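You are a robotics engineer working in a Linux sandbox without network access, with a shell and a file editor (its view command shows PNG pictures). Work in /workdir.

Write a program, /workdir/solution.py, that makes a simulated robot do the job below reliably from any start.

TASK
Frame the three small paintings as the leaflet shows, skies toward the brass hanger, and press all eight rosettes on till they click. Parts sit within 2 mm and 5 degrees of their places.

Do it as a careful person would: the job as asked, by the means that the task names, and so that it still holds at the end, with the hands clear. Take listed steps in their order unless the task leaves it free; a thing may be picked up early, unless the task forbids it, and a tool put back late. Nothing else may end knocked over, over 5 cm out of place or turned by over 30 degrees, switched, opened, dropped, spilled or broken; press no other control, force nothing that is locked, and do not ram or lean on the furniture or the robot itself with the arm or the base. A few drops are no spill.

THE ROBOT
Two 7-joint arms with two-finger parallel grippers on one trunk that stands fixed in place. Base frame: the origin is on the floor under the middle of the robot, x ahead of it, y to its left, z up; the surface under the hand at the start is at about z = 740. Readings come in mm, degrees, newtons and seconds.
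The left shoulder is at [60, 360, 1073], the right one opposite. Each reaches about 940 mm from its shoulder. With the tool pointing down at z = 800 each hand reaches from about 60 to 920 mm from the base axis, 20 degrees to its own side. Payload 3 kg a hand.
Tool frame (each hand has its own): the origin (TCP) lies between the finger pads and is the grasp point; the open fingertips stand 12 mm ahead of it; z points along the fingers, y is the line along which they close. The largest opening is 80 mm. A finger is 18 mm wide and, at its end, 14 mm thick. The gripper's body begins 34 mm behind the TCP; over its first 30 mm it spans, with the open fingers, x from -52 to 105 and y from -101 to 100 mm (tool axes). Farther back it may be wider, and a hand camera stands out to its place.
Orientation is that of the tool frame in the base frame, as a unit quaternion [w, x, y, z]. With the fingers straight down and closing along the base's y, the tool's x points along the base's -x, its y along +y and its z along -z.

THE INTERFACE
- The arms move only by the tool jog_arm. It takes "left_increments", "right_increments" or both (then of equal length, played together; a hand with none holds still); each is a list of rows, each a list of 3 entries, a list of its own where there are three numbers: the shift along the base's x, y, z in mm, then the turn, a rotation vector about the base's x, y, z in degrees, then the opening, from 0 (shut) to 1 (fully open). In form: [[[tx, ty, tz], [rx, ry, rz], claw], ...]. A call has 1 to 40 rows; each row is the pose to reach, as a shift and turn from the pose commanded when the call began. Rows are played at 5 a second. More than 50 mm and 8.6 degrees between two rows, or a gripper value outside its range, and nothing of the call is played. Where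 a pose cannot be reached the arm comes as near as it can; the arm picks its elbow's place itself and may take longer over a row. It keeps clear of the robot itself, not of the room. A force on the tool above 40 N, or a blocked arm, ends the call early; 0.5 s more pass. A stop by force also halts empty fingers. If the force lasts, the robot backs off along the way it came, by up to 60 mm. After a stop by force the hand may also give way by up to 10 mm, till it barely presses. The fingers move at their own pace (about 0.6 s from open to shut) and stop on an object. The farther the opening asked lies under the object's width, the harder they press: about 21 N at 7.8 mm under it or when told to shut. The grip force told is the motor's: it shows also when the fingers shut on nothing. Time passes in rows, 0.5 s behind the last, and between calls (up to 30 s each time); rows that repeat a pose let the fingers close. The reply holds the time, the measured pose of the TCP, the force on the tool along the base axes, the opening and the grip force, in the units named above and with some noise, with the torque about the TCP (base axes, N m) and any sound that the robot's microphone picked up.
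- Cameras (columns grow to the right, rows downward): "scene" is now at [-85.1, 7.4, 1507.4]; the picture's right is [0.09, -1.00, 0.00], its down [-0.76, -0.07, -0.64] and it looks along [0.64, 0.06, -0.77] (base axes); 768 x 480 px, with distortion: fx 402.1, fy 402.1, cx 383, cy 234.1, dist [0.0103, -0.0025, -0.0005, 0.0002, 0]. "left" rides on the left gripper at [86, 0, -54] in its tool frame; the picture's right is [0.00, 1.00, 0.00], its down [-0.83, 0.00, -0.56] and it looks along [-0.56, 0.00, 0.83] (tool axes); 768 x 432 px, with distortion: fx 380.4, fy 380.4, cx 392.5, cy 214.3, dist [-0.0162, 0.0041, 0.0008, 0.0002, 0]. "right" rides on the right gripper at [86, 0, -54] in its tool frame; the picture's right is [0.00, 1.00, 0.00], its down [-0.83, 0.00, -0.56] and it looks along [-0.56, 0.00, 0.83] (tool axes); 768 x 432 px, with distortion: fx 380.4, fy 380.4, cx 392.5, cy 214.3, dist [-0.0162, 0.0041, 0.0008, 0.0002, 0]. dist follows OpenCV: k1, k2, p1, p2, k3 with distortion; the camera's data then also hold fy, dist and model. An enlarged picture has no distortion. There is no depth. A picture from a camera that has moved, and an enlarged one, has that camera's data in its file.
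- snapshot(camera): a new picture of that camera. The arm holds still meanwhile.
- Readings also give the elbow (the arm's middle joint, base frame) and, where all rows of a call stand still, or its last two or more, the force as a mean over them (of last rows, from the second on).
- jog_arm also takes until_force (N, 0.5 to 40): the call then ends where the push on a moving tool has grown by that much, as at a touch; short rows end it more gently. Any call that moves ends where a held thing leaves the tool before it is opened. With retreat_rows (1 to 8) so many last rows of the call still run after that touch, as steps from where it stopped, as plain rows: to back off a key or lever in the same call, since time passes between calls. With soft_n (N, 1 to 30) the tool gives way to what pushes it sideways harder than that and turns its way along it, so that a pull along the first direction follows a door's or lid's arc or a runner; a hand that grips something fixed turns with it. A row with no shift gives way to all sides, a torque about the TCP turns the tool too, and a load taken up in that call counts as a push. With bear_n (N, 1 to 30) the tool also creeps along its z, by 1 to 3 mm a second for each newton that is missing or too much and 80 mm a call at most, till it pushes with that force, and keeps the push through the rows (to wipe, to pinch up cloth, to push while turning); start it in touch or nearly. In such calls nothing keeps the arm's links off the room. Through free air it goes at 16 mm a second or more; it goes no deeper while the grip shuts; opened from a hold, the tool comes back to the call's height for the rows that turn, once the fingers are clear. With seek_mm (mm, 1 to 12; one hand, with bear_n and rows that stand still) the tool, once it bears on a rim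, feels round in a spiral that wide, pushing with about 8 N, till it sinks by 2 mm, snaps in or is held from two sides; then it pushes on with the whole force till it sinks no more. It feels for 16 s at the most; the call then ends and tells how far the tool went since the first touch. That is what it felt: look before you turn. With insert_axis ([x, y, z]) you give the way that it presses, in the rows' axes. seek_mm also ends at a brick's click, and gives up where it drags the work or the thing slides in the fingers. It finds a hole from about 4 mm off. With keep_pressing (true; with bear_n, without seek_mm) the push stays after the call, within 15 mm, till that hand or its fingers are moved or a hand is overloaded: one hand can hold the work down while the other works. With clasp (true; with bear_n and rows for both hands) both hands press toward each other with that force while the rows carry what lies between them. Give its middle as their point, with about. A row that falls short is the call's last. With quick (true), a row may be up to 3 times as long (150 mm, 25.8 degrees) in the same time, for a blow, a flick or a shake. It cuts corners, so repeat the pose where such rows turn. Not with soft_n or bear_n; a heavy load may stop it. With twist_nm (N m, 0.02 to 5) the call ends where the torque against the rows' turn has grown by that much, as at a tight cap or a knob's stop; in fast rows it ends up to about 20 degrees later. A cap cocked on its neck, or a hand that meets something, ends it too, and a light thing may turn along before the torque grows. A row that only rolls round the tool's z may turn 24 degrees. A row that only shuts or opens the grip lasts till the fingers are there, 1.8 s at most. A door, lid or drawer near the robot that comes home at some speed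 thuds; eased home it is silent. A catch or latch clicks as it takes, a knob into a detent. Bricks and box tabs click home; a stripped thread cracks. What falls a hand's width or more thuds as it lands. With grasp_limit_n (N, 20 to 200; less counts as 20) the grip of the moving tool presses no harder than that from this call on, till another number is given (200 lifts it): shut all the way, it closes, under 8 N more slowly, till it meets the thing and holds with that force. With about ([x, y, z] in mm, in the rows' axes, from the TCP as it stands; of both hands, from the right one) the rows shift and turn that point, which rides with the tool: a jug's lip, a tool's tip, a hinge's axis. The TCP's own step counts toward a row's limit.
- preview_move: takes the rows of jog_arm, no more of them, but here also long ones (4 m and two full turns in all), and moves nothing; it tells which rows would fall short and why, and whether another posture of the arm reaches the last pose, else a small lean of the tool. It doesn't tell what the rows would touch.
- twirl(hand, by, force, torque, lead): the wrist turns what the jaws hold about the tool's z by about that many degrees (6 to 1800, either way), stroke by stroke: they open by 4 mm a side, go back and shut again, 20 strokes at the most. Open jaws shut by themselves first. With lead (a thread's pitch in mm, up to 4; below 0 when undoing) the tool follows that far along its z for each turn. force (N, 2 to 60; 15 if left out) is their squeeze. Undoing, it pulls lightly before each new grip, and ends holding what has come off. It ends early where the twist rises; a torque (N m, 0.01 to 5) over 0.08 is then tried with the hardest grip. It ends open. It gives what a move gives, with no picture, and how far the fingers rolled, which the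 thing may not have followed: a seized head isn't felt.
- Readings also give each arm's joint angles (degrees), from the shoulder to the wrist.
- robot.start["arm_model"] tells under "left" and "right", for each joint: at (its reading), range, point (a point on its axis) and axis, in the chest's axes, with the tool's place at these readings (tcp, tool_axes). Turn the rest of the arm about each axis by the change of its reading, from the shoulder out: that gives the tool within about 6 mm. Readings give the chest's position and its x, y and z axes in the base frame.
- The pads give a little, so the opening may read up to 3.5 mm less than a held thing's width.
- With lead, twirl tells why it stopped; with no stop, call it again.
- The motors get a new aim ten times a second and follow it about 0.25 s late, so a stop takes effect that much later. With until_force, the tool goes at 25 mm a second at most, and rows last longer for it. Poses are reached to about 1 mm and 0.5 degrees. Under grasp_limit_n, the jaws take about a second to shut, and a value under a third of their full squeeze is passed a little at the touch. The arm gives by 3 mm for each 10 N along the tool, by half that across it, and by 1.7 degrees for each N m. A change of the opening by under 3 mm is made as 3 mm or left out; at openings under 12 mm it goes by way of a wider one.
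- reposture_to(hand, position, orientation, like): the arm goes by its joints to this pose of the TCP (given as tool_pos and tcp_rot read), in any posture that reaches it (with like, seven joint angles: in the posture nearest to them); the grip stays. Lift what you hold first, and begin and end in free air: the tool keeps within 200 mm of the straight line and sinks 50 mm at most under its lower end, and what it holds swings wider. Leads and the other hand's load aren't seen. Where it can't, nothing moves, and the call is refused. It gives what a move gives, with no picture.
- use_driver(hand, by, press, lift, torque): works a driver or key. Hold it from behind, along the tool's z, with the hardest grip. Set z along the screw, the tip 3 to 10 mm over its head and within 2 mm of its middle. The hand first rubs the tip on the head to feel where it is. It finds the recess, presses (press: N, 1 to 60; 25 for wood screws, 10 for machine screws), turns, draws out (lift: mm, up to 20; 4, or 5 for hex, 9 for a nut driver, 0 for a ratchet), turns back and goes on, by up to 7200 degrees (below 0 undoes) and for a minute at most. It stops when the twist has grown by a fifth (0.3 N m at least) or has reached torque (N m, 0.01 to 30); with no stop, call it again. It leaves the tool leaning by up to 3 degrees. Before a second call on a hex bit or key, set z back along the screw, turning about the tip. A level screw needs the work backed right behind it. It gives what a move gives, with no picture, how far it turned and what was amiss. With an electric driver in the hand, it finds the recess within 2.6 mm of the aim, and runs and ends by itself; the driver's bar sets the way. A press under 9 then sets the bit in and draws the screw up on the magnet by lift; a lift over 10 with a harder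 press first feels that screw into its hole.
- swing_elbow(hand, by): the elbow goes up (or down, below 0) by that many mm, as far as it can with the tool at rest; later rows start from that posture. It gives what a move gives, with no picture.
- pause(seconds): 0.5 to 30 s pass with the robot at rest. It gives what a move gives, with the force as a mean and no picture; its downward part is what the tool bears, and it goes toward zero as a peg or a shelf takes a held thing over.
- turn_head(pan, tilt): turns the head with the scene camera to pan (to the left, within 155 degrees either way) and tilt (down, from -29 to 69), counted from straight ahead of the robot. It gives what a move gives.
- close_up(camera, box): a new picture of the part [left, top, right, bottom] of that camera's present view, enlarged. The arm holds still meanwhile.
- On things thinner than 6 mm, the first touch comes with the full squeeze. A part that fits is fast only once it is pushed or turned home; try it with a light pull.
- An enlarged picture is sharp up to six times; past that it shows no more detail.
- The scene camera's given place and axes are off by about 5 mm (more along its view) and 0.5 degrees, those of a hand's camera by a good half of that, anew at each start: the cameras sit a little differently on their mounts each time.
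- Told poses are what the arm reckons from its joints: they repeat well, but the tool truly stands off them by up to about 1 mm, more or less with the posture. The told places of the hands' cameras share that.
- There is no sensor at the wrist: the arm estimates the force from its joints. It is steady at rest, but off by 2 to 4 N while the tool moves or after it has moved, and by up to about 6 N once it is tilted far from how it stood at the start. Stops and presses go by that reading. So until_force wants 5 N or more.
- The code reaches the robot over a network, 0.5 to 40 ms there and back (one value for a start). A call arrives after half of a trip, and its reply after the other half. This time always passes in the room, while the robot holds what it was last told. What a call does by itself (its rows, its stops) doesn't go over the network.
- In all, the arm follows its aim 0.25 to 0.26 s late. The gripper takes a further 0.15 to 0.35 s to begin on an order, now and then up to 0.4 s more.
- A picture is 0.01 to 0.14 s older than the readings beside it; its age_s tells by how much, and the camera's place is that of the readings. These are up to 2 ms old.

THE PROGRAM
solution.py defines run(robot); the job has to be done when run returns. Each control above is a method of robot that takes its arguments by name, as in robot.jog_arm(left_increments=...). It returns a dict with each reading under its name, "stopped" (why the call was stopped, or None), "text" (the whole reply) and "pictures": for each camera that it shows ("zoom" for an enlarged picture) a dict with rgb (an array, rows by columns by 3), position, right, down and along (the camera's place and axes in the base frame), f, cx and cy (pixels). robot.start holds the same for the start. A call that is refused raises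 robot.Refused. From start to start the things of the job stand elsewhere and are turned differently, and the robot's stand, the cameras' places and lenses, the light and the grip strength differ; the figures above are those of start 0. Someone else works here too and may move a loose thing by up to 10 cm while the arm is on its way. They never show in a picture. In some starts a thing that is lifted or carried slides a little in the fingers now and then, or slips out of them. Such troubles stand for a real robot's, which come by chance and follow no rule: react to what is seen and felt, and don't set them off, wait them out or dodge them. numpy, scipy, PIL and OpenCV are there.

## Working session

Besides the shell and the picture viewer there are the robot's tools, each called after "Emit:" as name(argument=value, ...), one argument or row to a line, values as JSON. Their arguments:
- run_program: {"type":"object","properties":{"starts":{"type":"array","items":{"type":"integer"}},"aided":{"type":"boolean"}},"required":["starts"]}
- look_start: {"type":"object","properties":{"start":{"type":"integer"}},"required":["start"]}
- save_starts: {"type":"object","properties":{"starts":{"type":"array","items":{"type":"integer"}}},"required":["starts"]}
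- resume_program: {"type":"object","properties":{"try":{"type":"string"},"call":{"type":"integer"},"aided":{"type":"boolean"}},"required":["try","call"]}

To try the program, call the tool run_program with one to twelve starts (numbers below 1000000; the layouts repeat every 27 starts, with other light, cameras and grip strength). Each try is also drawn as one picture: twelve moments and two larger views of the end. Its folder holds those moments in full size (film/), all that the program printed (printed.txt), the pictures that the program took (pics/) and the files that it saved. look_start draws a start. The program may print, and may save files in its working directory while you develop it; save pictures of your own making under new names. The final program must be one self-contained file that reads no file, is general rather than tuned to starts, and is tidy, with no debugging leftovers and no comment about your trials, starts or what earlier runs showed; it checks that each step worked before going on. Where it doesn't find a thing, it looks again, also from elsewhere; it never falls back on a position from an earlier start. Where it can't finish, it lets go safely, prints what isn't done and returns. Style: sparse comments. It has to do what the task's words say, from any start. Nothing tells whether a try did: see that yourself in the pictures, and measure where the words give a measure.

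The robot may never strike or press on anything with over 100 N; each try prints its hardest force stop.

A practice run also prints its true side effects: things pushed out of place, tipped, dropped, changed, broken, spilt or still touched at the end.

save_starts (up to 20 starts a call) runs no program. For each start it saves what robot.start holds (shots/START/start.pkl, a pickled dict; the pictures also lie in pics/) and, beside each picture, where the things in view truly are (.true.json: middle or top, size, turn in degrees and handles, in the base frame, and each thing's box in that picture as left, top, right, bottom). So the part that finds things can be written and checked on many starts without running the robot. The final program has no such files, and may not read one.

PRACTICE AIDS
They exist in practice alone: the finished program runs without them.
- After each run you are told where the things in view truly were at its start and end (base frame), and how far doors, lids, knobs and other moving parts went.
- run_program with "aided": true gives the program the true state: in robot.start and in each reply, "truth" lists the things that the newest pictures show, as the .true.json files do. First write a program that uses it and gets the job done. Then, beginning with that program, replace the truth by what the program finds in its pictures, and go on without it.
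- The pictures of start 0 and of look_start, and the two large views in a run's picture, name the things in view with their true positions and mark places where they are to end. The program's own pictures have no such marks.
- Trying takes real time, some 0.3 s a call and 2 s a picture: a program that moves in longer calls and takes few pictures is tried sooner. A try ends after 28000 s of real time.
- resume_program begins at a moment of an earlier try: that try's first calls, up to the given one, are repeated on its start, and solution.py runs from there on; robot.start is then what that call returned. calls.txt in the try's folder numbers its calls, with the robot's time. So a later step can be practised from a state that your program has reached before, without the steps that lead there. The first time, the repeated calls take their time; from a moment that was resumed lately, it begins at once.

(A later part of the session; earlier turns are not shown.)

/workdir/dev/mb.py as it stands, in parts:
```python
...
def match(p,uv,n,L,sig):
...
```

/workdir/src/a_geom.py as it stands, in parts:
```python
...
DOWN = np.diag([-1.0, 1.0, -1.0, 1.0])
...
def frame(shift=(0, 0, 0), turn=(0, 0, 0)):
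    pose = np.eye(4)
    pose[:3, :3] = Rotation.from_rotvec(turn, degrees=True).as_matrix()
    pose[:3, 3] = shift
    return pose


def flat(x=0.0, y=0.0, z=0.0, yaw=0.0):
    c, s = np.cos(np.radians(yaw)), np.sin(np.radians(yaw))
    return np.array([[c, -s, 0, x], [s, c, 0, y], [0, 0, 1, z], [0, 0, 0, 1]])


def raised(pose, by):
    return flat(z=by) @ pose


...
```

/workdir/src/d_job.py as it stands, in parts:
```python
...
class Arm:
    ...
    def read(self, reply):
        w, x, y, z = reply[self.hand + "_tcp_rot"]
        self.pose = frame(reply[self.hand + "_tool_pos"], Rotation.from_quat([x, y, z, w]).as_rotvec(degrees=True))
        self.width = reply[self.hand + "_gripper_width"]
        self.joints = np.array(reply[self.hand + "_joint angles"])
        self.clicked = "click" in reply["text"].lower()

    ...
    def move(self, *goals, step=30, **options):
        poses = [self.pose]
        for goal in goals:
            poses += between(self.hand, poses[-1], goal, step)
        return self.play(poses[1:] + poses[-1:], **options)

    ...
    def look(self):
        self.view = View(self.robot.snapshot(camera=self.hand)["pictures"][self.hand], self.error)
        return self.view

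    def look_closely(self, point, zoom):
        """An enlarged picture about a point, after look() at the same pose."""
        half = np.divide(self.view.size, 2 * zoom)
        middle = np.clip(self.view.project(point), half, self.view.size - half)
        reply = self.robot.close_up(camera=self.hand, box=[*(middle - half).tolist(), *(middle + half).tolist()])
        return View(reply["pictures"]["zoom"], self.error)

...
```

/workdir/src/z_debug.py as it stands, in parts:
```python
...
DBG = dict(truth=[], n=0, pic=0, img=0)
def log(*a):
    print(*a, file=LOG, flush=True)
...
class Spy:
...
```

```bash
cd /workdir; cat src/b_vision.py; cat src/c_plan.py
```

```text
# ---------------------------------------------------------------- vision

class View:
    """An undistorted picture with its camera; error is the camera's mounting error."""

    def __init__(self, picture, error=SAME):
        axes = np.array([picture[key] for key in ("right", "down", "along")]).T
        self.told = frame(picture["position"], turn_of(axes))
        self.pose = self.told @ error
        self.lens = np.array([[picture["f"], 0, picture["cx"]], [0, picture["f"], picture["cy"]], [0, 0, 1]])
        rgb = np.asarray(picture["rgb"], np.float32)
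        self.size = rgb.shape[1::-1]
        if picture.get("dist") is not None:
            maps = cv2.initUndistortRectifyMap(self.lens, np.array(picture["dist"], float), None,
                                               self.lens, self.size, cv2.CV_32FC1)
            rgb = cv2.remap(rgb, *maps, cv2.INTER_CUBIC, borderMode=cv2.BORDER_REPLICATE)
        self.rgb = rgb.clip(0, 255)

    @property
    def eye(self):
        return self.pose[:3, 3]

    def project(self, points, pose=SAME):
        rays = apply(inv(self.pose) @ pose, points) @ self.lens.T
        return rays[..., :2] / np.maximum(rays[..., 2:], 1)

    def shows(self, pixels, border=4):
        return ((pixels > border) & (pixels < np.subtract(self.size, border + 1))).all(-1)

    def colours(self, points):
        """Log brightness and two log colour ratios at a grid of points."""
        pixels = self.project(points).astype(np.float32)
        rgb = cv2.remap(cv2.blur(self.rgb, (3, 3)), pixels, None, cv2.INTER_LINEAR)
        r, g, b = np.moveaxis(np.log(rgb + 10), -1, 0)
        return np.stack([(r + g + b) / 3, r - g, g - b], -1), rgb.max(-1) > 0

    @cached_property
    def tones(self):
        return cv2.GaussianBlur(np.log(self.rgb + 25), (0, 0), 0.7)

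    @cached_property
    def edge_distance(self):
        """For each of 12 directions, every pixel's distance to an edge that runs that way."""
        tones = cv2.GaussianBlur(self.tones, (0, 0), 0.7)
        dx, dy = (cv2.Sobel(tones, cv2.CV_32F, *order) / 8 for order in ((1, 0), (0, 1)))
        xx, xy, yy = (dx * dx).sum(2), (dx * dy).sum(2), (dy * dy).sum(2)
        angle, strength = np.arctan2(2 * xy, xx - yy) / 2, np.sqrt(xx + yy)
        strength *= 100 / max(np.median(strength), 0.003)
        dx, dy = ((strength * part(angle)).clip(-30000, 30000).astype(np.int16) for part in (np.cos, np.sin))
        edges = cv2.Canny(dx, dy, 220, 350, L2gradient=True) > 0
        return np.array([
            cv2.distanceTransform(np.uint8(~edges | (np.cos(2 * angle - k * np.pi / 6) < 0.8)), cv2.DIST_L2, 3)
            for k in range(12)])

    def edge_offsets(self, pixels, normals, width):
        """Offset along each normal to the nearest clear edge, and how clear it is."""
        steps = np.arange(-2 * width - 2, 2 * width + 2.1, 0.5)
        spots = pixels[:, None] + steps[:, None] * normals[:, None]
        along = (normals @ [[0, 1], [-1, 0]])[:, None]
        profile = sum(cv2.remap(self.tones, np.float32(spots + k * along), None, cv2.INTER_CUBIC)
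                      for k in (-1.5, 0, 1.5)) / 3
        slope, steps = norm(profile[:, 2:] - profile[:, :-2], axis=2), steps[2:-2]
        before, here, after = slope[:, :-2], slope[:, 1:-1], slope[:, 2:]
        merit = (here > before) * (here >= after) * np.minimum(here, 0.1) * np.exp(-0.5 * (steps / width) ** 2)
        pick = np.arange(len(pixels)), merit.argmax(1)
        a, b, c = before[pick], here[pick], after[pick]
        offsets = steps[pick[1]] + 0.25 * np.clip((a - c) / np.minimum(a - 2 * b + c, -1e-6), -1, 1)
        return offsets, (merit[pick] > 0.008) * np.minimum(b / 0.06, 1)


def visible_edges(view, group, pose, blockers):
    """Edge points and directions of a group, in its own frame, that the view can show."""
    eye = apply(inv(pose), view.eye)
    points, along = [], []
    for shape, place in group:
        edges = shape.outline(apply(inv(place), eye))
        points.append(apply(place, edges[:, :3]))
        along.append(edges[:, 3:] @ place[:3, :3].T)
    points, along = np.vstack(points), np.vstack(along)
    ray = points - eye
    seen = view.shows(view.project(points, pose), 6) & (norm(np.cross(ray, along), axis=1) > 0.2 * norm(ray, axis=1))
    for shape, place in [*group, *((b.shape, inv(pose) @ b.pose) for b in blockers)]:
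        seen[seen] = ~shape.hides(apply(inv(place), points[seen]), apply(inv(place), eye))
    return points[seen], along[seen]


def linearise(view, points, along, pose, change):
    """Pixels and normals of edge points, and how a change of pose moves them along the normals."""
    def at(spots, change):
        return view.project(spots, pose @ frame(change[:3], change[3:]))
    pixels = at(points, change)
    normals = (at(points + 0.1 * along, change) - pixels) @ [[0, 1], [-1, 0]]
    normals /= norm(normals, axis=1)[:, None] + 1e-9
    rates = [((at(points, change + 0.01 * axis) - pixels) * normals).sum(1) / 0.01 for axis in np.eye(6)]
    bins = np.round(np.arctan2(normals[:, 1], normals[:, 0]) * 12 / np.pi).astype(int) % 12
    return pixels, normals, np.array(rates).T, bins


def search(view, points, along, pose, spread, count=2000):
    """The change of pose within the spread that lays the most edge points on edges."""
    random = np.random.default_rng(0)
    keep = random.permutation(len(points))[:260]
    points = points[keep]
    _, _, rates, bins = linearise(view, points, along[keep], pose, np.zeros(6))
    stiffness = (rates * spread).T @ (rates * spread) / len(points)
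    tolerance = 2.0
    while np.sqrt(1 + 2 * np.linalg.eigvalsh(stiffness) / tolerance ** 2).prod() > count / 8:
        tolerance *= 1.2
    camera = view.lens @ (inv(view.pose) @ pose)[:3]
    tries = random.uniform(-1, 1, (count, 6))
    for tolerance in np.geomspace(1.5 * tolerance, 2, 3 + int(2 * np.log2(tolerance / 2))):
        changes = tries * spread
        rays = np.float32(camera[:, :3] @ Rotation.from_rotvec(changes[:, 3:], degrees=True).as_matrix())
        rays = rays @ np.float32(points.T) + np.float32(changes[:, :3] @ camera[:, :3].T + camera[:, 3])[..., None]
        u, v = (np.int32(rays[:, k] / rays[:, 2] + 0.5).clip(0, view.size[k] - 1) for k in (0, 1))
        merit = np.maximum(0, 1 - view.edge_distance[bins, v, u] / tolerance).mean(1)
        best = tries[np.argsort(0.01 * (tries ** 2).sum(1) - merit)[:count // 12]]
        scatter = np.linalg.cholesky(inv(stiffness / (0.2 * tolerance) ** 2 + 16 * np.eye(6)))
        tries = np.repeat(best, 8, 0)
        tries = np.vstack([best, (tries + random.normal(size=tries.shape) @ scatter.T).clip(-1, 1)])
    return best[0] * spread


def locate(view, group, pose, spread, blockers=()):
    """Fit a group of shapes to the picture, within a spread of shifts and turns about a pose.

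    Returns the pose and the share of the group's edges that the picture bears out.
    """
    spread = np.array(spread, float)
    points, along = visible_edges(view, group, pose, blockers)
    if len(points) < 15:
        return pose, 0.0
    change = search(view, points, along, pose, spread)
    points, along = visible_edges(view, group, pose @ frame(change[:3], change[3:]), blockers)
    if len(points) < 15:
        return pose, 0.0
    for width in (3, 2, 2, 1.5, 1.2, 1.2):
        pixels, normals, rates, bins = linearise(view, points, along, pose, change)
        offsets, clearness = view.edge_offsets(pixels, normals, width)
        step = np.zeros(6)
        for _ in range(4):
            weights = clearness / (1 + ((offsets - rates @ step) / (0.5 * width)) ** 2) * min(1, 150 / len(points))
            step = np.linalg.solve(rates.T * weights @ rates + np.diag(1 / spread ** 2),
                                   rates.T * weights @ offsets - change / spread ** 2)
        change = change + step
    u, v = np.clip(pixels + 0.5, 0, np.subtract(view.size, 1)).astype(int).T
    return pose @ frame(change[:3], change[3:]), np.mean(view.edge_distance[bins, v, u] < 1.5)


def locate_one(view, thing, spread, blockers=(), pivot=(0, 0, 0)):
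    """locate() for a single thing, whose turns go about a pivot in its own frame."""
    pivot = frame(pivot)
    pose, support = locate(view, [Thing(thing.shape, inv(pivot))], thing.pose @ pivot, spread, blockers)
    return pose @ inv(pivot), support


def level(pose, z=TABLE):
    return flat(pose[0, 3], pose[1, 3], z, yaw_of(pose))


def calibrate(sightings, board, board_spread, camera_spread):
    """The board's pose and a camera's mounting error that best explain (view, board pose) fits."""
    marks = np.array([(x, y, z) for x, y in PINS for z in (9, 22)])
    spread = np.concatenate([board_spread, camera_spread])

    def unpack(x):
        return board @ flat(x[0], x[1], 0, x[2]), frame(x[3:6], x[6:])

    def misfit(x):
        pose, error = unpack(x)
        misses = [view.project(marks, view.pose @ inv(view.told @ error) @ pose) - view.project(marks, seen)
                  for view, seen in sightings]
        return np.concatenate([np.ravel(misses), x / spread])

    result = least_squares(misfit, np.zeros(9))
    return *unpack(result.x), np.abs(result.fun[:-9]).max()


class TopView:
    """The table seen from above, as colours relative to the bare table."""

    CELL = 4.0
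    XS, YS = np.arange(252, 1040, CELL), np.arange(-651, 790, CELL)
    HEIGHT = TABLE + 7

    def __init__(self, view):
        self.view = view
        grid = np.stack(np.broadcast_arrays(self.XS[:, None], self.YS, self.HEIGHT), -1)
        colours, shown = view.colours(grid)
        colours -= np.median(colours[shown & (np.abs(grid[..., 1]) < 400)], axis=0)
        strange = ~shown | (norm(colours[..., 1:], axis=2) > 0.1)
        self.table = shown & (strange.mean(0) < 0.8) & (strange.mean(1) < 0.8)[:, None]
        colours[~self.table] = 0
        colours[..., 0] -= cv2.medianBlur(np.uint8((colours[..., 0] * 50 + 128).clip(0, 255)), 41) / 50 - 2.56
        self.colours = np.float32(colours * self.table[..., None])

    def silhouette(self, things, margin):
        mask = np.zeros(self.table.shape, np.uint8)
        for shape, pose in things:
            for solid in shape.solids:
                rays = apply(pose, corners(solid + [[-margin], [margin]] * np.array([1, 1, 0]))) - self.view.eye
                spots = self.view.eye + rays * (self.HEIGHT - self.view.eye[2]) / rays[:, 2:]
                cells = (spots[:, 1::-1] - (self.YS[0], self.XS[0])) / self.CELL
                cv2.fillConvexPoly(mask, cv2.convexHull(np.int32(cells.round())), 1)
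        return mask > 0

    def blank(self, things, margin):
        self.colours[self.silhouette(things, margin)] = 0

    def matches(self, size, bands, yaws, count):
        """The poses where a rectangle of colour bands on bare table fits best, with their merit."""
        weights = np.float32([0.2, 1.3, 0.8])
        colours = self.colours * weights
        energy = (colours ** 2).sum(2)
        reach = int((norm(size[:2]) / 2 + 16) / self.CELL)
        x, y = np.mgrid[-reach:reach + 1, -reach:reach + 1] * self.CELL
        best, best_yaw = np.zeros(energy.shape), np.zeros(energy.shape)
        for yaw in yaws:
            u, v = np.tensordot(flat(yaw=-yaw)[:2, :2], [x, y], 1)
            outside = np.maximum(np.abs(u) - size[0] / 2, np.abs(v) - size[1] / 2)
            band = np.int32((u / size[0] + 0.5) * len(bands)).clip(0, len(bands) - 1)
            pattern = np.float32(np.array(bands)[band] * weights * np.clip(1 - outside / 4, 0, 1)[..., None])
            own = (pattern ** 2).sum()
            shared = sum(cv2.filter2D(colours[..., k], -1, pattern[..., k]) for k in range(3))
            there = cv2.filter2D(energy, -1, np.float32(outside < 11))
            merit = shared / np.sqrt(own * np.maximum(there, 0.3 * own))
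            best_yaw[merit > best] = yaw
            best = np.maximum(best, merit)
        peaks = np.argwhere((best == maximum_filter(best, 5)) & (best > 0.5))
        peaks = sorted(peaks, key=lambda cell: -best[tuple(cell)])[:count]
        return [(flat(self.XS[i], self.YS[j], TABLE, best_yaw[i, j]), best[i, j]) for i, j in peaks]


def footprint(thing, margin=0.0):
    spots = apply(thing.pose, corners(thing.shape.bulk + [[-margin], [margin]]))
    return cv2.convexHull(np.float32(spots[:, :2]))


def overlap(a, b, margin):
    return cv2.intersectConvexConvex(footprint(a, margin), footprint(b))[0] > 0


def find_parts(top, wanted):
    """The loose parts in a top view; wanted tells how many there are of each kind."""
    parts = []
    for kind, step in ((LONG_RAIL, 4), (SHORT_RAIL, 6), (HILL, 15), (MOOR, 15), (FIELD, 15), (ROSETTE, 36)):
        if not wanted[kind]:
            continue
        sure, likely = [], []
        for pose, merit in top.matches(kind.size, kind.bands, range(0, kind.period, step), 30):
            if len(sure) == wanted[kind] or any(overlap(Thing(kind, pose), other, -4) for other in parts + sure):
                continue
            if kind is not ROSETTE:
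                pose, merit = locate_one(top.view, Thing(kind, pose), (14, 8, 0.3, 0.1, 0.1, step))
            if merit > 0.7:
                sure.append(Thing(kind, level(pose)))
            elif merit > 0.5:
                likely.append((merit, Thing(kind, level(pose))))
        for _, part in sorted(likely, key=lambda entry: -entry[0]):
            if len(sure) < wanted[kind] and not any(overlap(part, other, -4) for other in parts + sure):
                sure.append(part)
        top.blank([Thing(Shape(kind.bulk), part.pose) for part in sure], 3)
        parts += sure
    return parts


def read_leaflet(view, leaflet):
    """The paintings from left to right, as the leaflet's view from above shows them."""
    across, up = np.meshgrid(np.linspace(-8, 8, 9), np.linspace(47, 60, 9))
    grounds = [view.colours(apply(leaflet, on_leaflet(middle + across, up)))[0].mean((0, 1))
               for middle in (-91, -126.3, -161.6)]
    return max(itertools.permutations(PAINTINGS),
               key=lambda order: sum(kind.bands[0, 1:] @ seen[1:] for kind, seen in zip(order, grounds)))


def stitch(tiles, focal=950):
    """One wide picture from enlarged pictures that share a camera pose."""
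    spans = np.array([[(np.array(corner) - (t["cx"], t["cy"])) * focal / t["f"]
                       for corner in ((0, 0), t["rgb"].shape[1::-1])] for t in tiles])
    low, high = spans[:, 0].min(0), spans[:, 1].max(0)
    size = tuple(int(n) for n in high - low)
    total, weight = 0, 1e-6
    for tile, span in zip(tiles, spans):
        warp = np.c_[np.eye(2) * focal / tile["f"], span[0] - low]
        fade = cv2.distanceTransform(np.pad(np.ones(np.subtract(tile["rgb"].shape[:2], 2), np.uint8), 1),
                                     cv2.DIST_L1, 3) ** 3
        fade = cv2.warpAffine(fade, warp, size)[..., None]
        total = total + fade * cv2.warpAffine(np.float32(tile["rgb"]), warp, size, flags=cv2.INTER_CUBIC)
        weight = weight + fade
    return dict(tiles[0], rgb=total / weight, f=focal, cx=-low[0], cy=-low[1])


# ---------------------------------------------------------------- planning

Grasp = namedtuple("Grasp", "cost hand pose opening grip")
Plan = namedtuple("Plan", "cost part grasp slot goal")

PITCHES = (0, 10, -10, 20, -20, 30, -30, 40, -40, 50, -50)
# Ways to lower the open fingers: spare opening, sideways shift, room around them, cost.
ENTRIES = ((16, 0, 4, 0), (11, 0, 2.5, 0.3), (7, 0, 1.5, 0.8), (9, 2.5, 1, 1.2), (9, -2.5, 1, 1.2),
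           (4, 0, 0.5, 2), (8, 2.8, 0, 3), (8, -2.8, 0, 3))
RELEASE = 4.0


class Terrain:
    """The height of whatever stands on the table, in half millimetre cells."""

    LOW = np.array([180, -720])

    def __init__(self, things):
        self.heights = np.full((2000, 3200), TABLE, np.float32)
        solids = [apply(pose, corners(solid)) for shape, pose in things for solid in shape.solids]
        for spots in sorted(solids, key=lambda spots: spots[:, 2].max()):
            cells = np.int32(2 * (spots[:, :2] - self.LOW) + 0.5)[:, ::-1]
            cv2.fillConvexPoly(self.heights, cv2.convexHull(np.ascontiguousarray(cells)), float(spots[:, 2].max()))

    def clearance(self, pose, points):
        spots = apply(pose, points)
        i, j = np.clip(np.int32(2 * (spots[:, :2] - self.LOW) + 0.5), 0, (1999, 3199)).T
        return (spots[:, 2] - self.heights[i, j]).min()


def skin(solid, margin, step, face):
    """Points on one z face of a widened box (0 low, 1 high), and up its two x faces."""
    low, high = solid + np.outer((-margin, margin), (1, 1, 0))
    xs, ys, zs = (np.linspace(a, b, 1 + int(np.ceil((b - a) / step))) for a, b in zip(low, high))
    return np.array([*itertools.product(xs, ys, [solid[face, 2]]),
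                     *itertools.product(xs[[0, -1]], ys, zs[::2])])


@lru_cache(maxsize=None)
def gripper_points(opening, margin):
    hard = [box(30, 101, (-110, -32)), box((-52, -27), 19, (-110, -43)), box((72, 106), 16, (-80, -36))]
    points = [skin(solid, margin, 3.5, 1) for solid in make_fingers(opening - 1.2).solids]
    points += [skin(solid, margin + 3, 7, 1) for solid in hard]
    return np.vstack(points + [skin(box(65, 65, (-330, -110)), margin, 25, 1)])


def shoulder(hand):
    return np.array([60, 360 * SIDE[hand], 1073])


def wrist_twist(hand, pose):
    """How far the last joint stands from the middle of its range, and the yaw of that middle."""
    x, y, _ = pose[:3, 3] - shoulder(hand)
    middle = np.degrees(np.arctan2(y, x)) - 45 * SIDE[hand]
    return wrap(yaw_of(pose) - middle), middle


def strain(hand, pose):
    """How awkward a tool pose is for an arm; infinite when out of reach."""
    axis = pose[:3, 2]
    back = shoulder(hand) - (pose[:3, 3] - 207 * axis)
    inward = back - (back @ axis) * axis
    slack = 719.4 - norm(back - 88 * inward / norm(inward))
    twist = abs(wrist_twist(hand, pose)[0])
    across = -SIDE[hand] * pose[1, 3]
    if slack < 5 or twist > 150 or across > 330:
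        return np.inf
    return max(0, 45 - slack) / 12 + max(0, twist - 80) / 40 + max(0, across - 60) / 200


def grips(kind):
    """Tool poses in a part's frame, each with its cost."""
    for spot, pitch, tip in itertools.product(kind.spots, PITCHES, kind.tips):
        height = tip + 12 * np.cos(np.radians(pitch)) + 9 * abs(np.sin(np.radians(pitch)))
        cost = (spot / 45) ** 2 + abs(spot) / 60 + (pitch / 16) ** 2 + abs(pitch) / 12 + 0.5 * (tip < kind.tips[0])
        for flip in (0, 180) if kind.period == 360 else (0,):
            yield cost, flat(spot, 0, height, flip) @ frame(turn=(0, pitch, 0)) @ DOWN


def twins(thing):
    """The poses in which a part looks the same."""
    return [thing.pose @ flat(yaw=yaw) for yaw in range(0, 360, thing.shape.period)]


def grasps(part, terrain, hands, dislike):
    """For each hand and grip, the best way to take a part, the cheapest first."""
    found = []
    for hand, (cost, grip) in itertools.product(hands, grips(part.shape)):
        ways = []
        for pose in twins(part):
            effort = strain(hand, pose @ grip)
            for spare, shift, room, extra in ENTRIES if effort < np.inf else ():
                opening, tool = part.shape.size[1] + spare, pose @ grip @ flat(y=shift)
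                if terrain.clearance(tool, gripper_points(opening, room)) > 0.8:
                    ways.append(Grasp(cost + effort + extra + dislike(hand, tool), hand, tool, opening, grip))
                    break
        found += sorted(ways, key=lambda way: way.cost)[:1]
    return sorted(found, key=lambda way: way.cost)


def best_goal(hand, grip, slot, terrain):
    """The cost and pose of the best way to set a held part down at a slot."""
    points = gripper_points(slot.shape.size[1] + RELEASE, 0)
    ways = [(strain(hand, pose @ grip), pose) for pose in twins(slot)]
    for cost, pose in sorted(ways, key=lambda way: way[0]):
        if cost < np.inf and terrain.clearance(pose @ grip, points) > 0.4:
            return cost, pose
    return np.inf, None


def best_plan(part, ways, slots, terrain):
    """The cheapest pair of a grasp and a slot; slots come with a cost of their own."""
    best = Plan(np.inf, part, None, None, None)
    for grasp in ways:
        for extra, slot in slots:
            if grasp.cost + extra < best.cost:
                cost, goal = best_goal(grasp.hand, grasp.grip, slot, terrain)
                if grasp.cost + extra + cost < best.cost:
                    best = Plan(grasp.cost + extra + cost, part, grasp, slot, goal)
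    return best


def between(hand, a, b, step, turn_step=6.0):
    """Poses along the straight line from a to b, turning the way that the wrist allows."""
    yaws = [sum(wrist_twist(hand, pose)) for pose in (a, b)]
    rests = [flat(yaw=-yaw) @ pose for yaw, pose in zip(yaws, (a, b))]
    lean = turn_of(rests[1] @ inv(rests[0]))
    shift = b[:3, 3] - a[:3, 3]
    count = int(np.ceil(max(norm(shift) / step, (abs(yaws[1] - yaws[0]) + norm(lean)) / turn_step, 0.5)))
    poses = []
    for t in np.arange(1, count + 1) / count:
        poses.append(flat(yaw=yaws[0] + t * (yaws[1] - yaws[0])) @ frame(turn=t * lean) @ rests[0])
        poses[-1][:3, 3] = a[:3, 3] + t * shift
    return poses


def route(hand, a, b, points, terrain, room):
    """Poses from above a to above b that keep the points clear of the terrain."""
    routes = []
    for pull_a, pull_b in itertools.product((0, 130), repeat=2):
        stops = [a, flat(-pull_a) @ a, flat(-pull_b) @ b, b]
        poses = [a] + [pose for pair in zip(stops, stops[1:]) if gap(*pair) > (0.1, 0.1)
                       for pose in between(hand, *pair, 22)]
        lifts = maximum_filter1d([max(0, room - terrain.clearance(pose, points)) for pose in poses], 5)
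        poses = [raised(pose, lift) for pose, lift in zip(poses, lifts)]
        unreachable = any(strain(hand, pose) == np.inf for pose in poses[1:-1])
        routes.append((lifts.max() + 0.25 * (pull_a + pull_b) + 200 * unreachable, poses))
        if routes[0][0] < 65:
            break
    return min(routes, key=lambda entry: entry[0])[1]
```

```bash
cd /workdir; cat dev/h.py dev/m.py dev/u7.py; ls runs/009_start0 | grep -v '^fit' ; sed -n 420,432p runs/009_start0/calls.txt | cut -c1-250
```

```text
import sys,json,glob,time,os
src=''.join(open(f).read() for f in sorted(glob.glob('/workdir/src/[a-y]_*.py')))
exec(compile(src,'core','exec'))
np.set_printoptions(precision=2,suppress=True,linewidth=200)
def loadf(f):
    p=json.load(open(f[:-4]+'.json')); p['rgb']=cv2.imread(f)[:,:,::-1].copy(); return p
def load(run,i):
    run=glob.glob(f'/workdir/runs/{run}*')[0] if not os.path.isdir(f'/workdir/runs/{run}') else f'/workdir/runs/{run}'
    return loadf(sorted(glob.glob(f'{run}/pics/{int(i):03d}_*.png'))[0])
def draw(view,items,blockers=(),gamma=.75,up=1):
    im=np.ascontiguousarray((np.clip(view.rgb/255,0,1)**gamma*255).astype('u1')[:,:,::-1])
    if up!=1: im=cv2.resize(im,None,fx=up,fy=up,interpolation=cv2.INTER_CUBIC)
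    for k,(group,pose) in enumerate(items):
        P,D=visible_edges(view,group,pose,blockers)
        for u,v in (view.project(P,pose)+.5)*up-.5: im[int(round(v)),int(round(u))]=[(0,255,0),(255,255,0),(255,0,255)][k%3]
    return im
def mont(I,cols,name='/workdir/tmp/a.png'):
    h=max(i.shape[0] for i in I); w=max(i.shape[1] for i in I)
    I=[cv2.copyMakeBorder(i,0,h-i.shape[0],0,w-i.shape[1],0) for i in I]
    while len(I)%cols: I.append(I[0]*0)
    cv2.imwrite(name,np.vstack([np.hstack(I[j:j+cols]) for j in range(0,len(I),cols)]))
def p6(T): return np.r_[T[:3,3],turn_of(T)]
def kind_of(t):
    n=t['name']
    return HILL if 'hill' in n else FIELD if 'field' in n else MOOR if 'moor' in n else LONG_RAIL if 'long' in n else SHORT_RAIL if 'short' in n else ROSETTE if 'rosette' in n else None
def true_thing(t):
    k=kind_of(t); return Thing(k,flat(t['centre'][0],t['centre'][1],TABLE,t['yaw']+(90 if k in PAINTINGS else 18 if k is ROSETTE else 0)))
def alone(shape): return [Thing(shape, SAME)]
import sys,cv2,numpy as np,glob
run=sorted(glob.glob(f'/workdir/runs/{sys.argv[1]}*'),key=len)[0]; cols=int(sys.argv[2]); I=[]
for i in sys.argv[3:]:
    f=f'{run}/fit{int(i[1:]):03d}.jpg' if i[0]=='f' else sorted(glob.glob(f'{run}/pics/{int(i):03d}_*.png'))[0]
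    im=cv2.imread(f)
    if i[0]!='f': im=((im/255.)**.75*255).astype('u1')
    if im.shape[1]>768: im=cv2.resize(im,None,fx=768/im.shape[1],fy=768/im.shape[1],interpolation=cv2.INTER_AREA)
    cv2.putText(im,i,(5,25),0,.8,(0,255,255),2); I.append(im)
h=max(i.shape[0] for i in I); I=[cv2.copyMakeBorder(i,0,h-i.shape[0],0,768-i.shape[1],0) for i in I]
while len(I)%cols: I.append(I[0]*0)
cv2.imwrite('/workdir/tmp/a.png',np.vstack([np.hstack(I[j:j+cols]) for j in range(0,len(I),cols)]))
from h import *
import pickle
lay=pickle.load(open('/workdir/tmp/lay.pkl','rb'))
class Rb: pass
for s in map(int,sys.argv[1:]) if sys.argv[1:] else range(27):
    B,L,T=lay[s]; r=Rb(); r.start=pickle.load(open(f'/workdir/shots/{s}/start.pkl','rb')); j=Job(r)
    j.board,j.leaflet=B,L; j.loose=[true_thing(t) for t in T]
    j.slots=[Thing(kind, flat(0, y, 6)) for kind, y in zip(PAINTINGS, (75, 0, -75))]+[Thing(LONG_RAIL, flat(x, 0, 9, 90)) for x in (50, -50)]+[Thing(SHORT_RAIL, flat(0, y, 9)) for _, y in PINS[::2]]+[Thing(ROSETTE, flat(x, y, 27)) for x, y in PINS]
    o=[]; t0=time.time()
    for n in range(30):
        if not j.loose: break
        try: p=j.choose()
        except Setback as e:
            o.append('FAIL '+str(e)+str([x.pose[:2,3] for x in j.loose if x.shape.name in str(e)]))
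            k=[x for x in j.loose if x.shape.name in str(e)]
            if not k: j.placed.append(j.open_slots()[0]); continue
            j.loose=[x for x in j.loose if x is not k[0]]; j.placed.append([x for x in j.open_slots() if x.shape is k[0].shape][0]); continue
        j.loose=[x for x in j.loose if x is not p.part]
        if p.slot: j.placed.append(p.slot)
        else: j.loose.append(Thing(p.part.shape,p.goal))
        pitch=round(180-lean_of(p.grasp.grip)); spot=round(abs(p.grasp.grip[0,3])); sp=p.grasp.opening-p.part.shape.size[1]
        o.append(p.part.shape.name[0].upper()+('' if p.slot else '>')+p.grasp.hand[0]+(f'p{pitch}' if pitch else '')+(f'o{spot}' if spot else '')+(f't{sp:.0f}' if sp<10 else ''))
    print(s,' '.join(o),'%.0fs'%(time.time()-t0),flush=True)
calls.txt
film
film.png
log.txt
pics
printed.txt
solution.py
420 655.1 s close_up
421 656.8 s jog_arm
422 656.8 s snapshot
423 656.8 s close_up
424 658.5 s jog_arm
425 658.5 s snapshot
426 658.5 s close_up
427 660.2 s jog_arm
428 662.6 s jog_arm
429 663.8 s jog_arm
430 665.5 s jog_arm
431 665.5 s snapshot
432 666.7 s jog_arm
```

```bash
cd /workdir; grep -n -E '#(41[5-9]|42[0-9]|43[0-2]) ' runs/009_start0/log.txt | cut -c1-260; grep -n -E '#(17[5-9]|18[0-9]|19[0-9]) ' runs/009_start0/log.txt | cut -c1-260
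```

```text
582:  #415 jog_ r n4 [-1.25 -0.92  1.13] {'until_force': 8} -> [709.2, -7.6, 795.8] w 18.9 F [-0.4, 0.3, 0.7] t 653.4 
586:  #418 jog_ r n4 [ 0.16  0.52 -0.34] {'until_force': 8} -> [710.0, -6.4, 795.8] w 18.9 F [-2.3, 0.5, -3.3] t 655.1 
590:  #421 jog_ r n4 [-0.59 -0.55 -0.5 ] {'until_force': 8} -> [709.0, -7.1, 795.1] w 18.9 F [-0.7, -0.7, -1.6] t 656.8 
594:  #424 jog_ r n4 [ 0.29 -0.02  0.22] {'until_force': 8} -> [709.4, -7.0, 795.6] w 18.9 F [-0.5, 0.0, -0.6] t 658.5 
599:  #427 jog_ r n2 [  0.    0.  -18.8] {'until_force': 28} -> [710.6, -7.1, 781.5] w 18.7 F [-1.0, -0.3, 9.8] t 660.2 
600:  #428 jog_ r n3 [0. 0. 0.]  -> [710.5, -7.4, 781.7] w 23.5 F [0.4, -0.6, 0.6] t 662.6 
601:  #429 jog_ r n3 [ 0.  0. 60.]  -> [709.5, -6.9, 836.7] w 23.5 F [1.4, 0.6, -0.5] t 663.8 
602:  #430 jog_ r n3 [0. 0. 0.]  -> [709.6, -6.9, 836.8] w 79.8 F [1.4, 0.5, -0.6] t 665.5 
605:  #432 jog_ r n2 [ 0.   0.  23.2]  -> [709.2, -7.3, 859.4] w 79.8 F [-0.7, 2.2, -1.5] t 666.7 
244:  #176 jog_ l n4 [ 0.44 -0.13  0.47] {'until_force': 8} -> [610.9, 31.0, 801.4] w 23.5 F [-0.7, -1.6, 0.5] t 300.4 
248:  #178 jog_ l n4 [-0.24 -0.02 -0.03] {'until_force': 8} -> [610.9, 31.0, 801.7] w 23.5 F [-0.8, -0.8, 0.0] t 302.0 
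252:  #180 jog_ l n4 [-0.26 -0.   -0.29] {'until_force': 8} -> [610.7, 31.1, 801.1] w 23.5 F [-1.0, -1.4, 1.0] t 303.6 
257:  #182 jog_ l n3 [  0.     0.   -32.26] {'until_force': 12} -> [610.9, 30.9, 774.1] w 23.5 F [-1.8, -0.5, 0.7] t 305.9 stopped in row 3 (left hand): the force on the tool changed by as much as was asked; the commanded pose now lies on the row's line, as fa
258:  #183 jog_ l n3 [ 0.   0.  31.5]  -> [611.1, 31.3, 804.9] w 23.5 F [-0.6, 1.0, -0.3] t 307.1 
259:  #184 jog_ l n3 [-0.41 -0.35 -1.41]  -> [611.1, 30.7, 803.8] w 23.5 F [0.2, 0.9, 1.5] t 308.2 
260:  #185 jog_ l n2 [-0.41  0.25 -2.81] {'until_force': 8} -> [610.4, 30.7, 800.8] w 23.5 F [-0.5, 0.9, -0.1] t 309.1 
264:  #187 jog_ l n4 [ 0.5  -0.06  0.5 ] {'until_force': 8} -> [610.7, 31.1, 801.1] w 23.5 F [-1.0, 0.4, 0.0] t 310.7 
268:  #189 jog_ l n4 [ 0.36 -0.5   0.04] {'until_force': 8} -> [611.5, 30.8, 800.9] w 23.5 F [-0.9, -0.8, 0.3] t 312.3 
272:  #191 jog_ l n4 [-0.49 -0.15  0.33] {'until_force': 8} -> [610.7, 30.3, 801.7] w 23.5 F [1.0, 0.1, -0.4] t 313.9 
276:  #193 jog_ l n4 [ 0.13  0.32 -0.33] {'until_force': 8} -> [610.9, 30.5, 801.6] w 23.5 F [-0.1, -0.1, 0.1] t 315.4 
280:  #195 jog_ l n4 [ 0.01  0.13 -0.27] {'until_force': 8} -> [610.8, 30.6, 800.9] w 23.5 F [0.2, -0.1, 0.3] t 316.9 
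282:  #196 jog_ l n3 [  0.     0.   -32.07] {'until_force': 12} -> [610.8, 30.8, 773.8] w 23.5 F [-2.0, 1.5, 2.1] t 319.1 stopped in row 3 (left hand): the force on the tool changed by as much as was asked; the commanded pose now lies on the row's line, as far
283:  #197 jog_ l n3 [ 0.   0.  31.5]  -> [611.3, 31.1, 804.6] w 23.5 F [-0.8, -0.2, 0.1] t 320.2 
284:  #198 jog_ l n3 [-0.37 -0.52 -1.11]  -> [611.2, 30.2, 804.1] w 23.5 F [0.1, -0.1, 0.2] t 321.4 
285:  #199 jog_ l n2 [-0.27  0.38 -3.11] {'until_force': 8} -> [610.3, 30.5, 800.9] w 23.5 F [-1.4, -0.4, -1.5] t 322.3 
```

```bash
cd /workdir; cp solution.py tmp/sol_009.py; cat > solution.py <<'E'
import numpy as np
def run(robot):
    def show(tag, r):
        ex=[l for l in r['text'].split('\n') if not l.startswith(('left_','right_','chest','head','time'))]
        print(tag, r['right_tool_pos'], r['right_force'], r['right_gripper_width'], r['stopped'], ex, [ (t['centre'],t['foot_top_z']) for t in r.get('truth',[]) if 'rosette' in t['name'] and t['centre'][2]>760])
    def cu():
        robot.close_up(camera='right', box=[292,130,492,290])
    show('s', robot.start)
    print(robot.start['text'][-600:])
    for i in range(6):
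        r=robot.jog_arm(right_increments=[[[0,0,-2],[0,0,0],0]]*2)
        show(i, r)
        if r['right_force'][2]>34: break
    r=robot.snapshot(camera='right'); show('pic',dict(r))
    cu()
    r=robot.jog_arm(right_increments=[[[0,0,0],[0,0,0],0.32]]*3); show('open', r)
    r=robot.jog_arm(right_increments=[[[0,0,40],[0,0,0],0.32]]*3); show('up', r)
    cu()
E
```

```text
(no output)
```

Emit:
resume_program(
  try="009_start0",
  call=427,
  aided=true,
)

```text
start 0: the program crashed; ended at 666 s after 7 calls; force stops 0; side effects: fr long0 is still touched; fr short1 is still touched; fr rosette5 is still touched; picture: runs/010_start0/film.png
truly, at the start (base frame, mm): small hill painting middle [400.0, -10.0, 744.0], turned 111.0 degrees; small field painting middle [898.0, -295.0, 744.0], turned 149.0 degrees; small moor painting middle [529.0, -134.0, 744.0], turned -52.0 degrees; long frame rail middle [434.0, 275.0, 749.0], turned 95.0 degrees; long frame rail middle [600.0, 318.0, 749.0], turned -86.0 degrees; short frame rail middle [741.0, 214.0, 749.0], turned -1.0 degrees; short frame rail middle [749.0, 274.0, 749.0], turned 10.0 degrees; short frame rail middle [941.0, 262.0, 749.0], turned -4.0 degrees; short frame rail middle [720.0, 406.0, 749.0], turned 88.0 degrees; brass rosette middle [723.0, -267.0, 747.0], turned 98.0 degrees; brass rosette middle [414.0, -230.0, 747.0], turned -108.0 degrees; brass rosette middle [671.0, -331.0, 747.0], turned -93.0 degrees; brass rosette middle [558.0, -403.0, 747.0], turned -114.0 degrees; brass rosette middle [762.0, -197.0, 747.0], turned -132.0 degrees; brass rosette middle [669.0, -382.0, 747.0], turned -174.0 degrees; brass rosette middle [519.0, -287.0, 747.0], turned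 67.0 degrees
truly, at the end (base frame, mm): small hill painting middle [660.0, 106.0, 751.0], turned -90.0 degrees; small field painting middle [660.0, 30.0, 750.0], turned -90.0 degrees; small moor painting middle [660.0, -44.0, 750.0], turned -90.0 degrees; long frame rail middle [710.0, 30.0, 758.0], turned 90.0 degrees; long frame rail middle [610.0, 105.0, 758.0], turned -90.0 degrees; short frame rail middle [661.0, -83.0, 758.0], turned 0.0 degrees; short frame rail middle [660.0, -7.0, 758.0], turned 0.0 degrees; short frame rail middle [660.0, 143.0, 758.0], turned 0.0 degrees; short frame rail middle [660.0, 68.0, 758.0], turned -180.0 degrees; brass rosette middle [414.0, -230.0, 747.0], turned -108.0 degrees; brass rosette middle [558.0, -403.0, 747.0], turned -114.0 degrees; brass rosette middle [762.0, -197.0, 747.0], turned -132.0 degrees; brass rosette middle [710.0, -7.0, 774.0], turned -158.0 degrees; brass rosette middle [519.0, -287.0, 747.0], turned 67.0 degrees; brass rosette middle [610.0, 67.0, 775.0], turned -164.0 degrees; frame back board middle [675.0, 30.0, 757.0], turned -90.0 degrees
s [710.6, -7.3, 781.6] [-1.0, -0.3, 9.8] 18.7 None ["right joints allow a turn about the tool's z of: [110.0, -260.0]"] [([710.0, -7.0, 775.0], [768.0, 782.0])]
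: 0.0
left_joint angles: [-17.1, -20.6, -28.0, 149.5, -12.6, 49.5, -35.6]
left_elbow: [7.2, 384.2, 1394.0]
right_tool_pos: [710.6, -7.3, 781.6]
right_tcp_rot: [0.006, -0.004, 1.0, 0.004]
right_force: [-1.0, -0.3, 9.8]
right_moment: [-0.1, 0.19, 0.01]
right_gripper_width: 18.7
right_finger_force: 21.0
right_joint angles: [33.5, 56.2, -6.8, 75.7, 7.6, 47.7, 24.2]
right_elbow: [321.9, -198.0, 1181.1]
right joints allow a turn about the tool's z of: [110.0, -260.0]
chest position: [0.0, -0.0, 1072.9]
chest axes: [[1.0, 0.0, 0.0002], [0.0, 1.0, 0.0], [-0.0002, 0.0, 1.0]]
head pan, tilt: [5.4, 50.1]
0 [711.0, -7.0, 781.5] [-1.9, -1.0, 12.9] 18.7 None ["right joints allow a turn about the tool's z of: [110.0, -260.0]"] [([710.0, -7.0, 775.0], [768.0, 782.0])]
1 [711.0, -7.0, 781.3] [-1.6, -1.9, 15.9] 18.7 None ["right joints allow a turn about the tool's z of: [110.0, -260.0]"] [([710.0, -7.0, 775.0], [768.0, 782.0])]
2 [711.1, -7.0, 781.1] [-2.9, -2.4, 17.8] 18.7 None ["right joints allow a turn about the tool's z of: [110.0, -260.0]"] [([711.0, -7.0, 775.0], [768.0, 782.0])]
3 [710.9, -7.2, 779.8] [-3.1, -3.2, 20.7] 18.7 None ["right joints allow a turn about the tool's z of: [110.0, -260.0]", 'heard: snap'] [([710.0, -7.0, 774.0], [767.0, 781.0])]
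4 [710.9, -7.2, 779.8] [-4.3, -3.7, 23.8] 18.7 None ["right joints allow a turn about the tool's z of: [110.0, -260.0]"] [([710.0, -7.0, 774.0], [767.0, 781.0])]
5 [710.9, -7.2, 779.7] [-6.1, -4.7, 27.3] 18.7 None ["right joints allow a turn about the tool's z of: [110.0, -260.0]"] [([710.0, -7.0, 774.0], [767.0, 781.0])]
Traceback (most recent call last):
  File "solution.py", line 14, in run
    r=robot.snapshot(camera='right'); show('pic',dict(r))
                                      ~~~~^^^^^^^^^^^^^^^
  File "solution.py", line 5, in show
    print(tag, r['right_tool_pos'], r['right_force'], r['right_gripper_width'], r['stopped'], ex, [ (t['centre'],t['foot_top_z']) for t in r.get('truth',[]) if 'rosette' in t['name'] and t['centre'][2]>760])
               ~^^^^^^^^^^^^^^^^^^
KeyError: 'right_tool_pos'
```

```bash
cd /workdir; cat > dev/u8.py <<'E'
import re,numpy as np,sys
np.set_printoptions(precision=2,suppress=True,linewidth=200)
cmd={};n=0
for l in open(sys.argv[1]):
    m=re.match(r'\s+#(\d+) (\w+) (\w) n(\d+) (\[.*?\]|0) (.*?)-> (\[.*?\]) w (\S+) F (\[.*?\]) t (\S+)(.*)',l)
    if not m: continue
    i,name,h,k,sh,opt,pos,w,F,t,rest=m.groups(); pos=np.array(eval(pos))
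    if name!='jog_' or h not in cmd or rest.strip():
        cmd[h]=pos.copy(); 
        if int(sys.argv[2])<=int(i)<=int(sys.argv[3]): print(i,'reset')
        continue
    sh=np.array(sh.strip('[]').split(),float); cmd[h]+=sh
    if int(sys.argv[2])<=int(i)<=int(sys.argv[3]): print(i,h,k,sh,opt,'meas-cmd',pos-cmd[h])
E
python3 dev/u8.py runs/009_start0/log.txt 395 440
```

```text
395 r 3 [0. 0. 0.]   meas-cmd [-0.45  0.18  0.37]
397 r 2 [ 0.   0.  23.7]   meas-cmd [-0.45  0.18  0.17]
398 r 26 [-180.97 -497.92   97.36]   meas-cmd [-0.78  0.    0.31]
399 r 12 [ -79.3 -218.9   42.7]   meas-cmd [-0.78  0.8   0.31]
402 r 23 [ 314.   270.2 -175.8]   meas-cmd [-0.18  1.2  -0.39]
404 r 5 [  5.22  -2.55 -44.3 ]   meas-cmd [-0.6   0.65 -0.39]
405 r 2 [ 0.42  0.55 -7.  ]   meas-cmd [0.08 1.   0.21]
406 r 2 [ -0.68  -0.35 -18.6 ] {'until_force': 7}  meas-cmd [-0.44  0.45 -0.29]
407 r 3 [0. 0. 0.]   meas-cmd [-0.44  0.35 -0.19]
408 r 3 [ 0.  0. 12.]   meas-cmd [-0.24  0.55  0.11]
411 r 20 [ 40.46 375.31  32.78]   meas-cmd [-0.9   0.74  0.03]
412 r 2 [ 0.66 -0.19 -4.01] {'until_force': 8}  meas-cmd [-0.16  1.03 -0.56]
415 r 4 [-1.25 -0.92  1.13] {'until_force': 8}  meas-cmd [-0.41  0.35 -0.09]
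418 r 4 [ 0.16  0.52 -0.34] {'until_force': 8}  meas-cmd [0.23 1.03 0.25]
421 r 4 [-0.59 -0.55 -0.5 ] {'until_force': 8}  meas-cmd [-0.18  0.88  0.05]
424 r 4 [ 0.29 -0.02  0.22] {'until_force': 8}  meas-cmd [-0.07  1.    0.33]
427 r 2 [  0.    0.  -18.8] {'until_force': 28}  meas-cmd [1.13 0.9  5.03]
428 r 3 [0. 0. 0.]   meas-cmd [1.03 0.6  5.23]
429 r 3 [ 0.  0. 60.]   meas-cmd [0.03 1.1  0.23]
430 r 3 [0. 0. 0.]   meas-cmd [0.13 1.1  0.33]
432 r 2 [ 0.   0.  23.2]   meas-cmd [-0.27  0.7  -0.27]
433 r 26 [-256.57 -459.07  100.43]   meas-cmd [-0.3   0.97 -0.4 ]
434 r 11 [-102.6 -183.9   40.3]   meas-cmd [-0.6   0.97  0.3 ]
435 reset
438 r 19 [ 206.   247.1 -175.7]   meas-cmd [-0.1  0.3  0.4]
440 r 5 [  2.63   0.98 -45.4 ]   meas-cmd [-0.23  0.12  0.4 ]
```

```bash
cd /workdir; grep -c heard runs/009_start0/log.txt; grep heard runs/009_start0/log.txt | cut -c1-200 | head; cat > exp.sh <<'E'
#!/bin/sh
cd /workdir
cat src/[a-y]_*.py src/z_debug.py "$1" > solution.py
cat >> solution.py <<'F'

def run(robot):
    try: experiment(Spy(robot))
    except Exception: log(traceback.format_exc()); print('EXC', traceback.format_exc()[-300:])
F
python3 -m py_compile solution.py
E
chmod +x exp.sh; mkdir -p exp; cat > exp/e1.py <<'E'
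def experiment(robot):
    L, R = Arm(robot, 'left'), Arm(robot, 'right')
    L.opening = 0
    def jog(d, n=2, **k):
        r = robot.jog_arm(left_increments=[[list(d), [0,0,0], 0]]*n, **k); L.read(r); return r
    jog((0,0,-3))
    goal = flat(600, -235, 815, 90) @ frame(turn=(0, -25, 0)) @ DOWN
    R.move(raised(goal, 120), goal)
    R.look()
    R.look_closely(np.array([615, -100, 757]), 5)
    R.look_closely(np.array([615, -100, 757]), 2.5)
    for d in ((-1.5,0,0), (-1.5,0,0), (0,0,-2), (0,0,-2)):
        jog(d)
    R.look()
    R.look_closely(np.array([615, -100, 757]), 5)
    log([ (t['name'], t['centre'], t['foot_top_z'], t['yaw'], t['tilt']) for t in DBG['truth']])
E
./exp.sh exp/e1.py
```

```text
0
```

Emit:
resume_program(
  try="009_start0",
  call=182,
  aided=true,
)

```text
start 0: the program ran to its end; ended at 316 s after 11 calls; force stops 0; side effects: fr long1 is still touched; picture: runs/011_start0/film.png
truly, at the start (base frame, mm): small hill painting middle [400.0, -10.0, 744.0], turned 111.0 degrees; small field painting middle [898.0, -295.0, 744.0], turned 149.0 degrees; small moor painting middle [529.0, -134.0, 744.0], turned -52.0 degrees; long frame rail middle [434.0, 275.0, 749.0], turned 95.0 degrees; long frame rail middle [600.0, 318.0, 749.0], turned -86.0 degrees; short frame rail middle [741.0, 214.0, 749.0], turned -1.0 degrees; short frame rail middle [749.0, 274.0, 749.0], turned 10.0 degrees; short frame rail middle [941.0, 262.0, 749.0], turned -4.0 degrees; short frame rail middle [720.0, 406.0, 749.0], turned 88.0 degrees; brass rosette middle [723.0, -267.0, 747.0], turned 98.0 degrees; brass rosette middle [414.0, -230.0, 747.0], turned -108.0 degrees; brass rosette middle [671.0, -331.0, 747.0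], turned -93.0 degrees; brass rosette middle [558.0, -403.0, 747.0], turned -114.0 degrees; brass rosette middle [762.0, -197.0, 747.0], turned -132.0 degrees; brass rosette middle [669.0, -382.0, 747.0], turned -174.0 degrees; brass rosette middle [519.0, -287.0, 747.0], turned 67.0 degrees
truly, at the end (base frame, mm): small hill painting middle [659.0, 106.0, 750.0], turned -90.0 degrees; small field painting middle [660.0, 30.0, 750.0], turned -90.0 degrees; small moor painting middle [659.0, -45.0, 750.0], turned -90.0 degrees; long frame rail middle [710.0, 30.0, 758.0], turned 90.0 degrees; long frame rail middle [609.0, 30.0, 758.0], turned -90.0 degrees; short frame rail middle [741.0, 214.0, 749.0], turned -1.0 degrees; short frame rail middle [749.0, 274.0, 749.0], turned 10.0 degrees; short frame rail middle [941.0, 262.0, 749.0], turned -4.0 degrees; short frame rail middle [720.0, 406.0, 749.0], turned 88.0 degrees; brass rosette middle [723.0, -267.0, 747.0], turned 98.0 degrees; brass rosette middle [414.0, -230.0, 747.0], turned -108.0 degrees; brass rosette middle [558.0, -403.0, 747.0], turned -114.0 degrees; brass rosette middle [762.0, -197.0, 747.0], turned -132.0 degrees; brass rosette middle [669.0, -382.0, 747.0], turned -174.0 degrees; brass rosette middle [519.0, -287.0, 747.0], turned 67.0 degrees; brass rosette middle [736.0, -473.0, 747.0], turned 161.0 degrees
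```

```bash
cd /workdir; cut -c1-330 runs/011_start0/log.txt; ls runs/011_start0/pics
```

```text
  #1 jog_ l n2 [ 0  0 -3]  -> [611.0, 31.0, 774.0] w 23.5 F [-4.0, 1.1, 6.4] t 306.8 
  #2 jog_ r n25 [ 249.1  415.1 -185.3]  -> [599.7, -235.2, 815.1] w 79.8 F [-1.8, 0.5, -2.2] t 312.4 
  #6 jog_ l n2 [-1.5  0.   0. ]  -> [610.9, 31.0, 774.0] w 23.5 F [-1.9, 0.8, 5.9] t 313.5 
  #7 jog_ l n2 [-1.5  0.   0. ]  -> [609.1, 30.7, 771.6] w 23.5 F [2.8, -0.1, 3.3] t 314.4 
  #8 jog_ l n2 [ 0  0 -2]  -> [609.3, 30.8, 769.8] w 23.5 F [3.3, -0.8, 3.5] t 315.3 
  #9 jog_ l n2 [ 0  0 -2]  -> [609.3, 30.8, 769.8] w 23.5 F [1.6, 0.3, 7.6] t 316.3 
[('small hill painting', [659.0, 106.0, 750.0], [746.0, 755.0], -90.0, 0), ('small field painting', [660.0, 30.0, 750.0], [746.0, 755.0], -90.0, 0), ('small moor painting', [659.0, -45.0, 750.0], [746.0, 755.0], -90.0, 0), ('long frame rail', [710.0, 30.0, 758.0], [749.0, 767.0], 90.0, 0), ('long frame rail', [609.0, 30.0, 758.0
216_right.json
216_right.png
217_zoom.json
217_zoom.png
218_zoom.json
218_zoom.png
223_right.json
223_right.png
224_zoom.json
224_zoom.png
```

```bash
cd /workdir; python3 dev/m.py 011 2 216 218 217 224
```

```text
(no output)
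```

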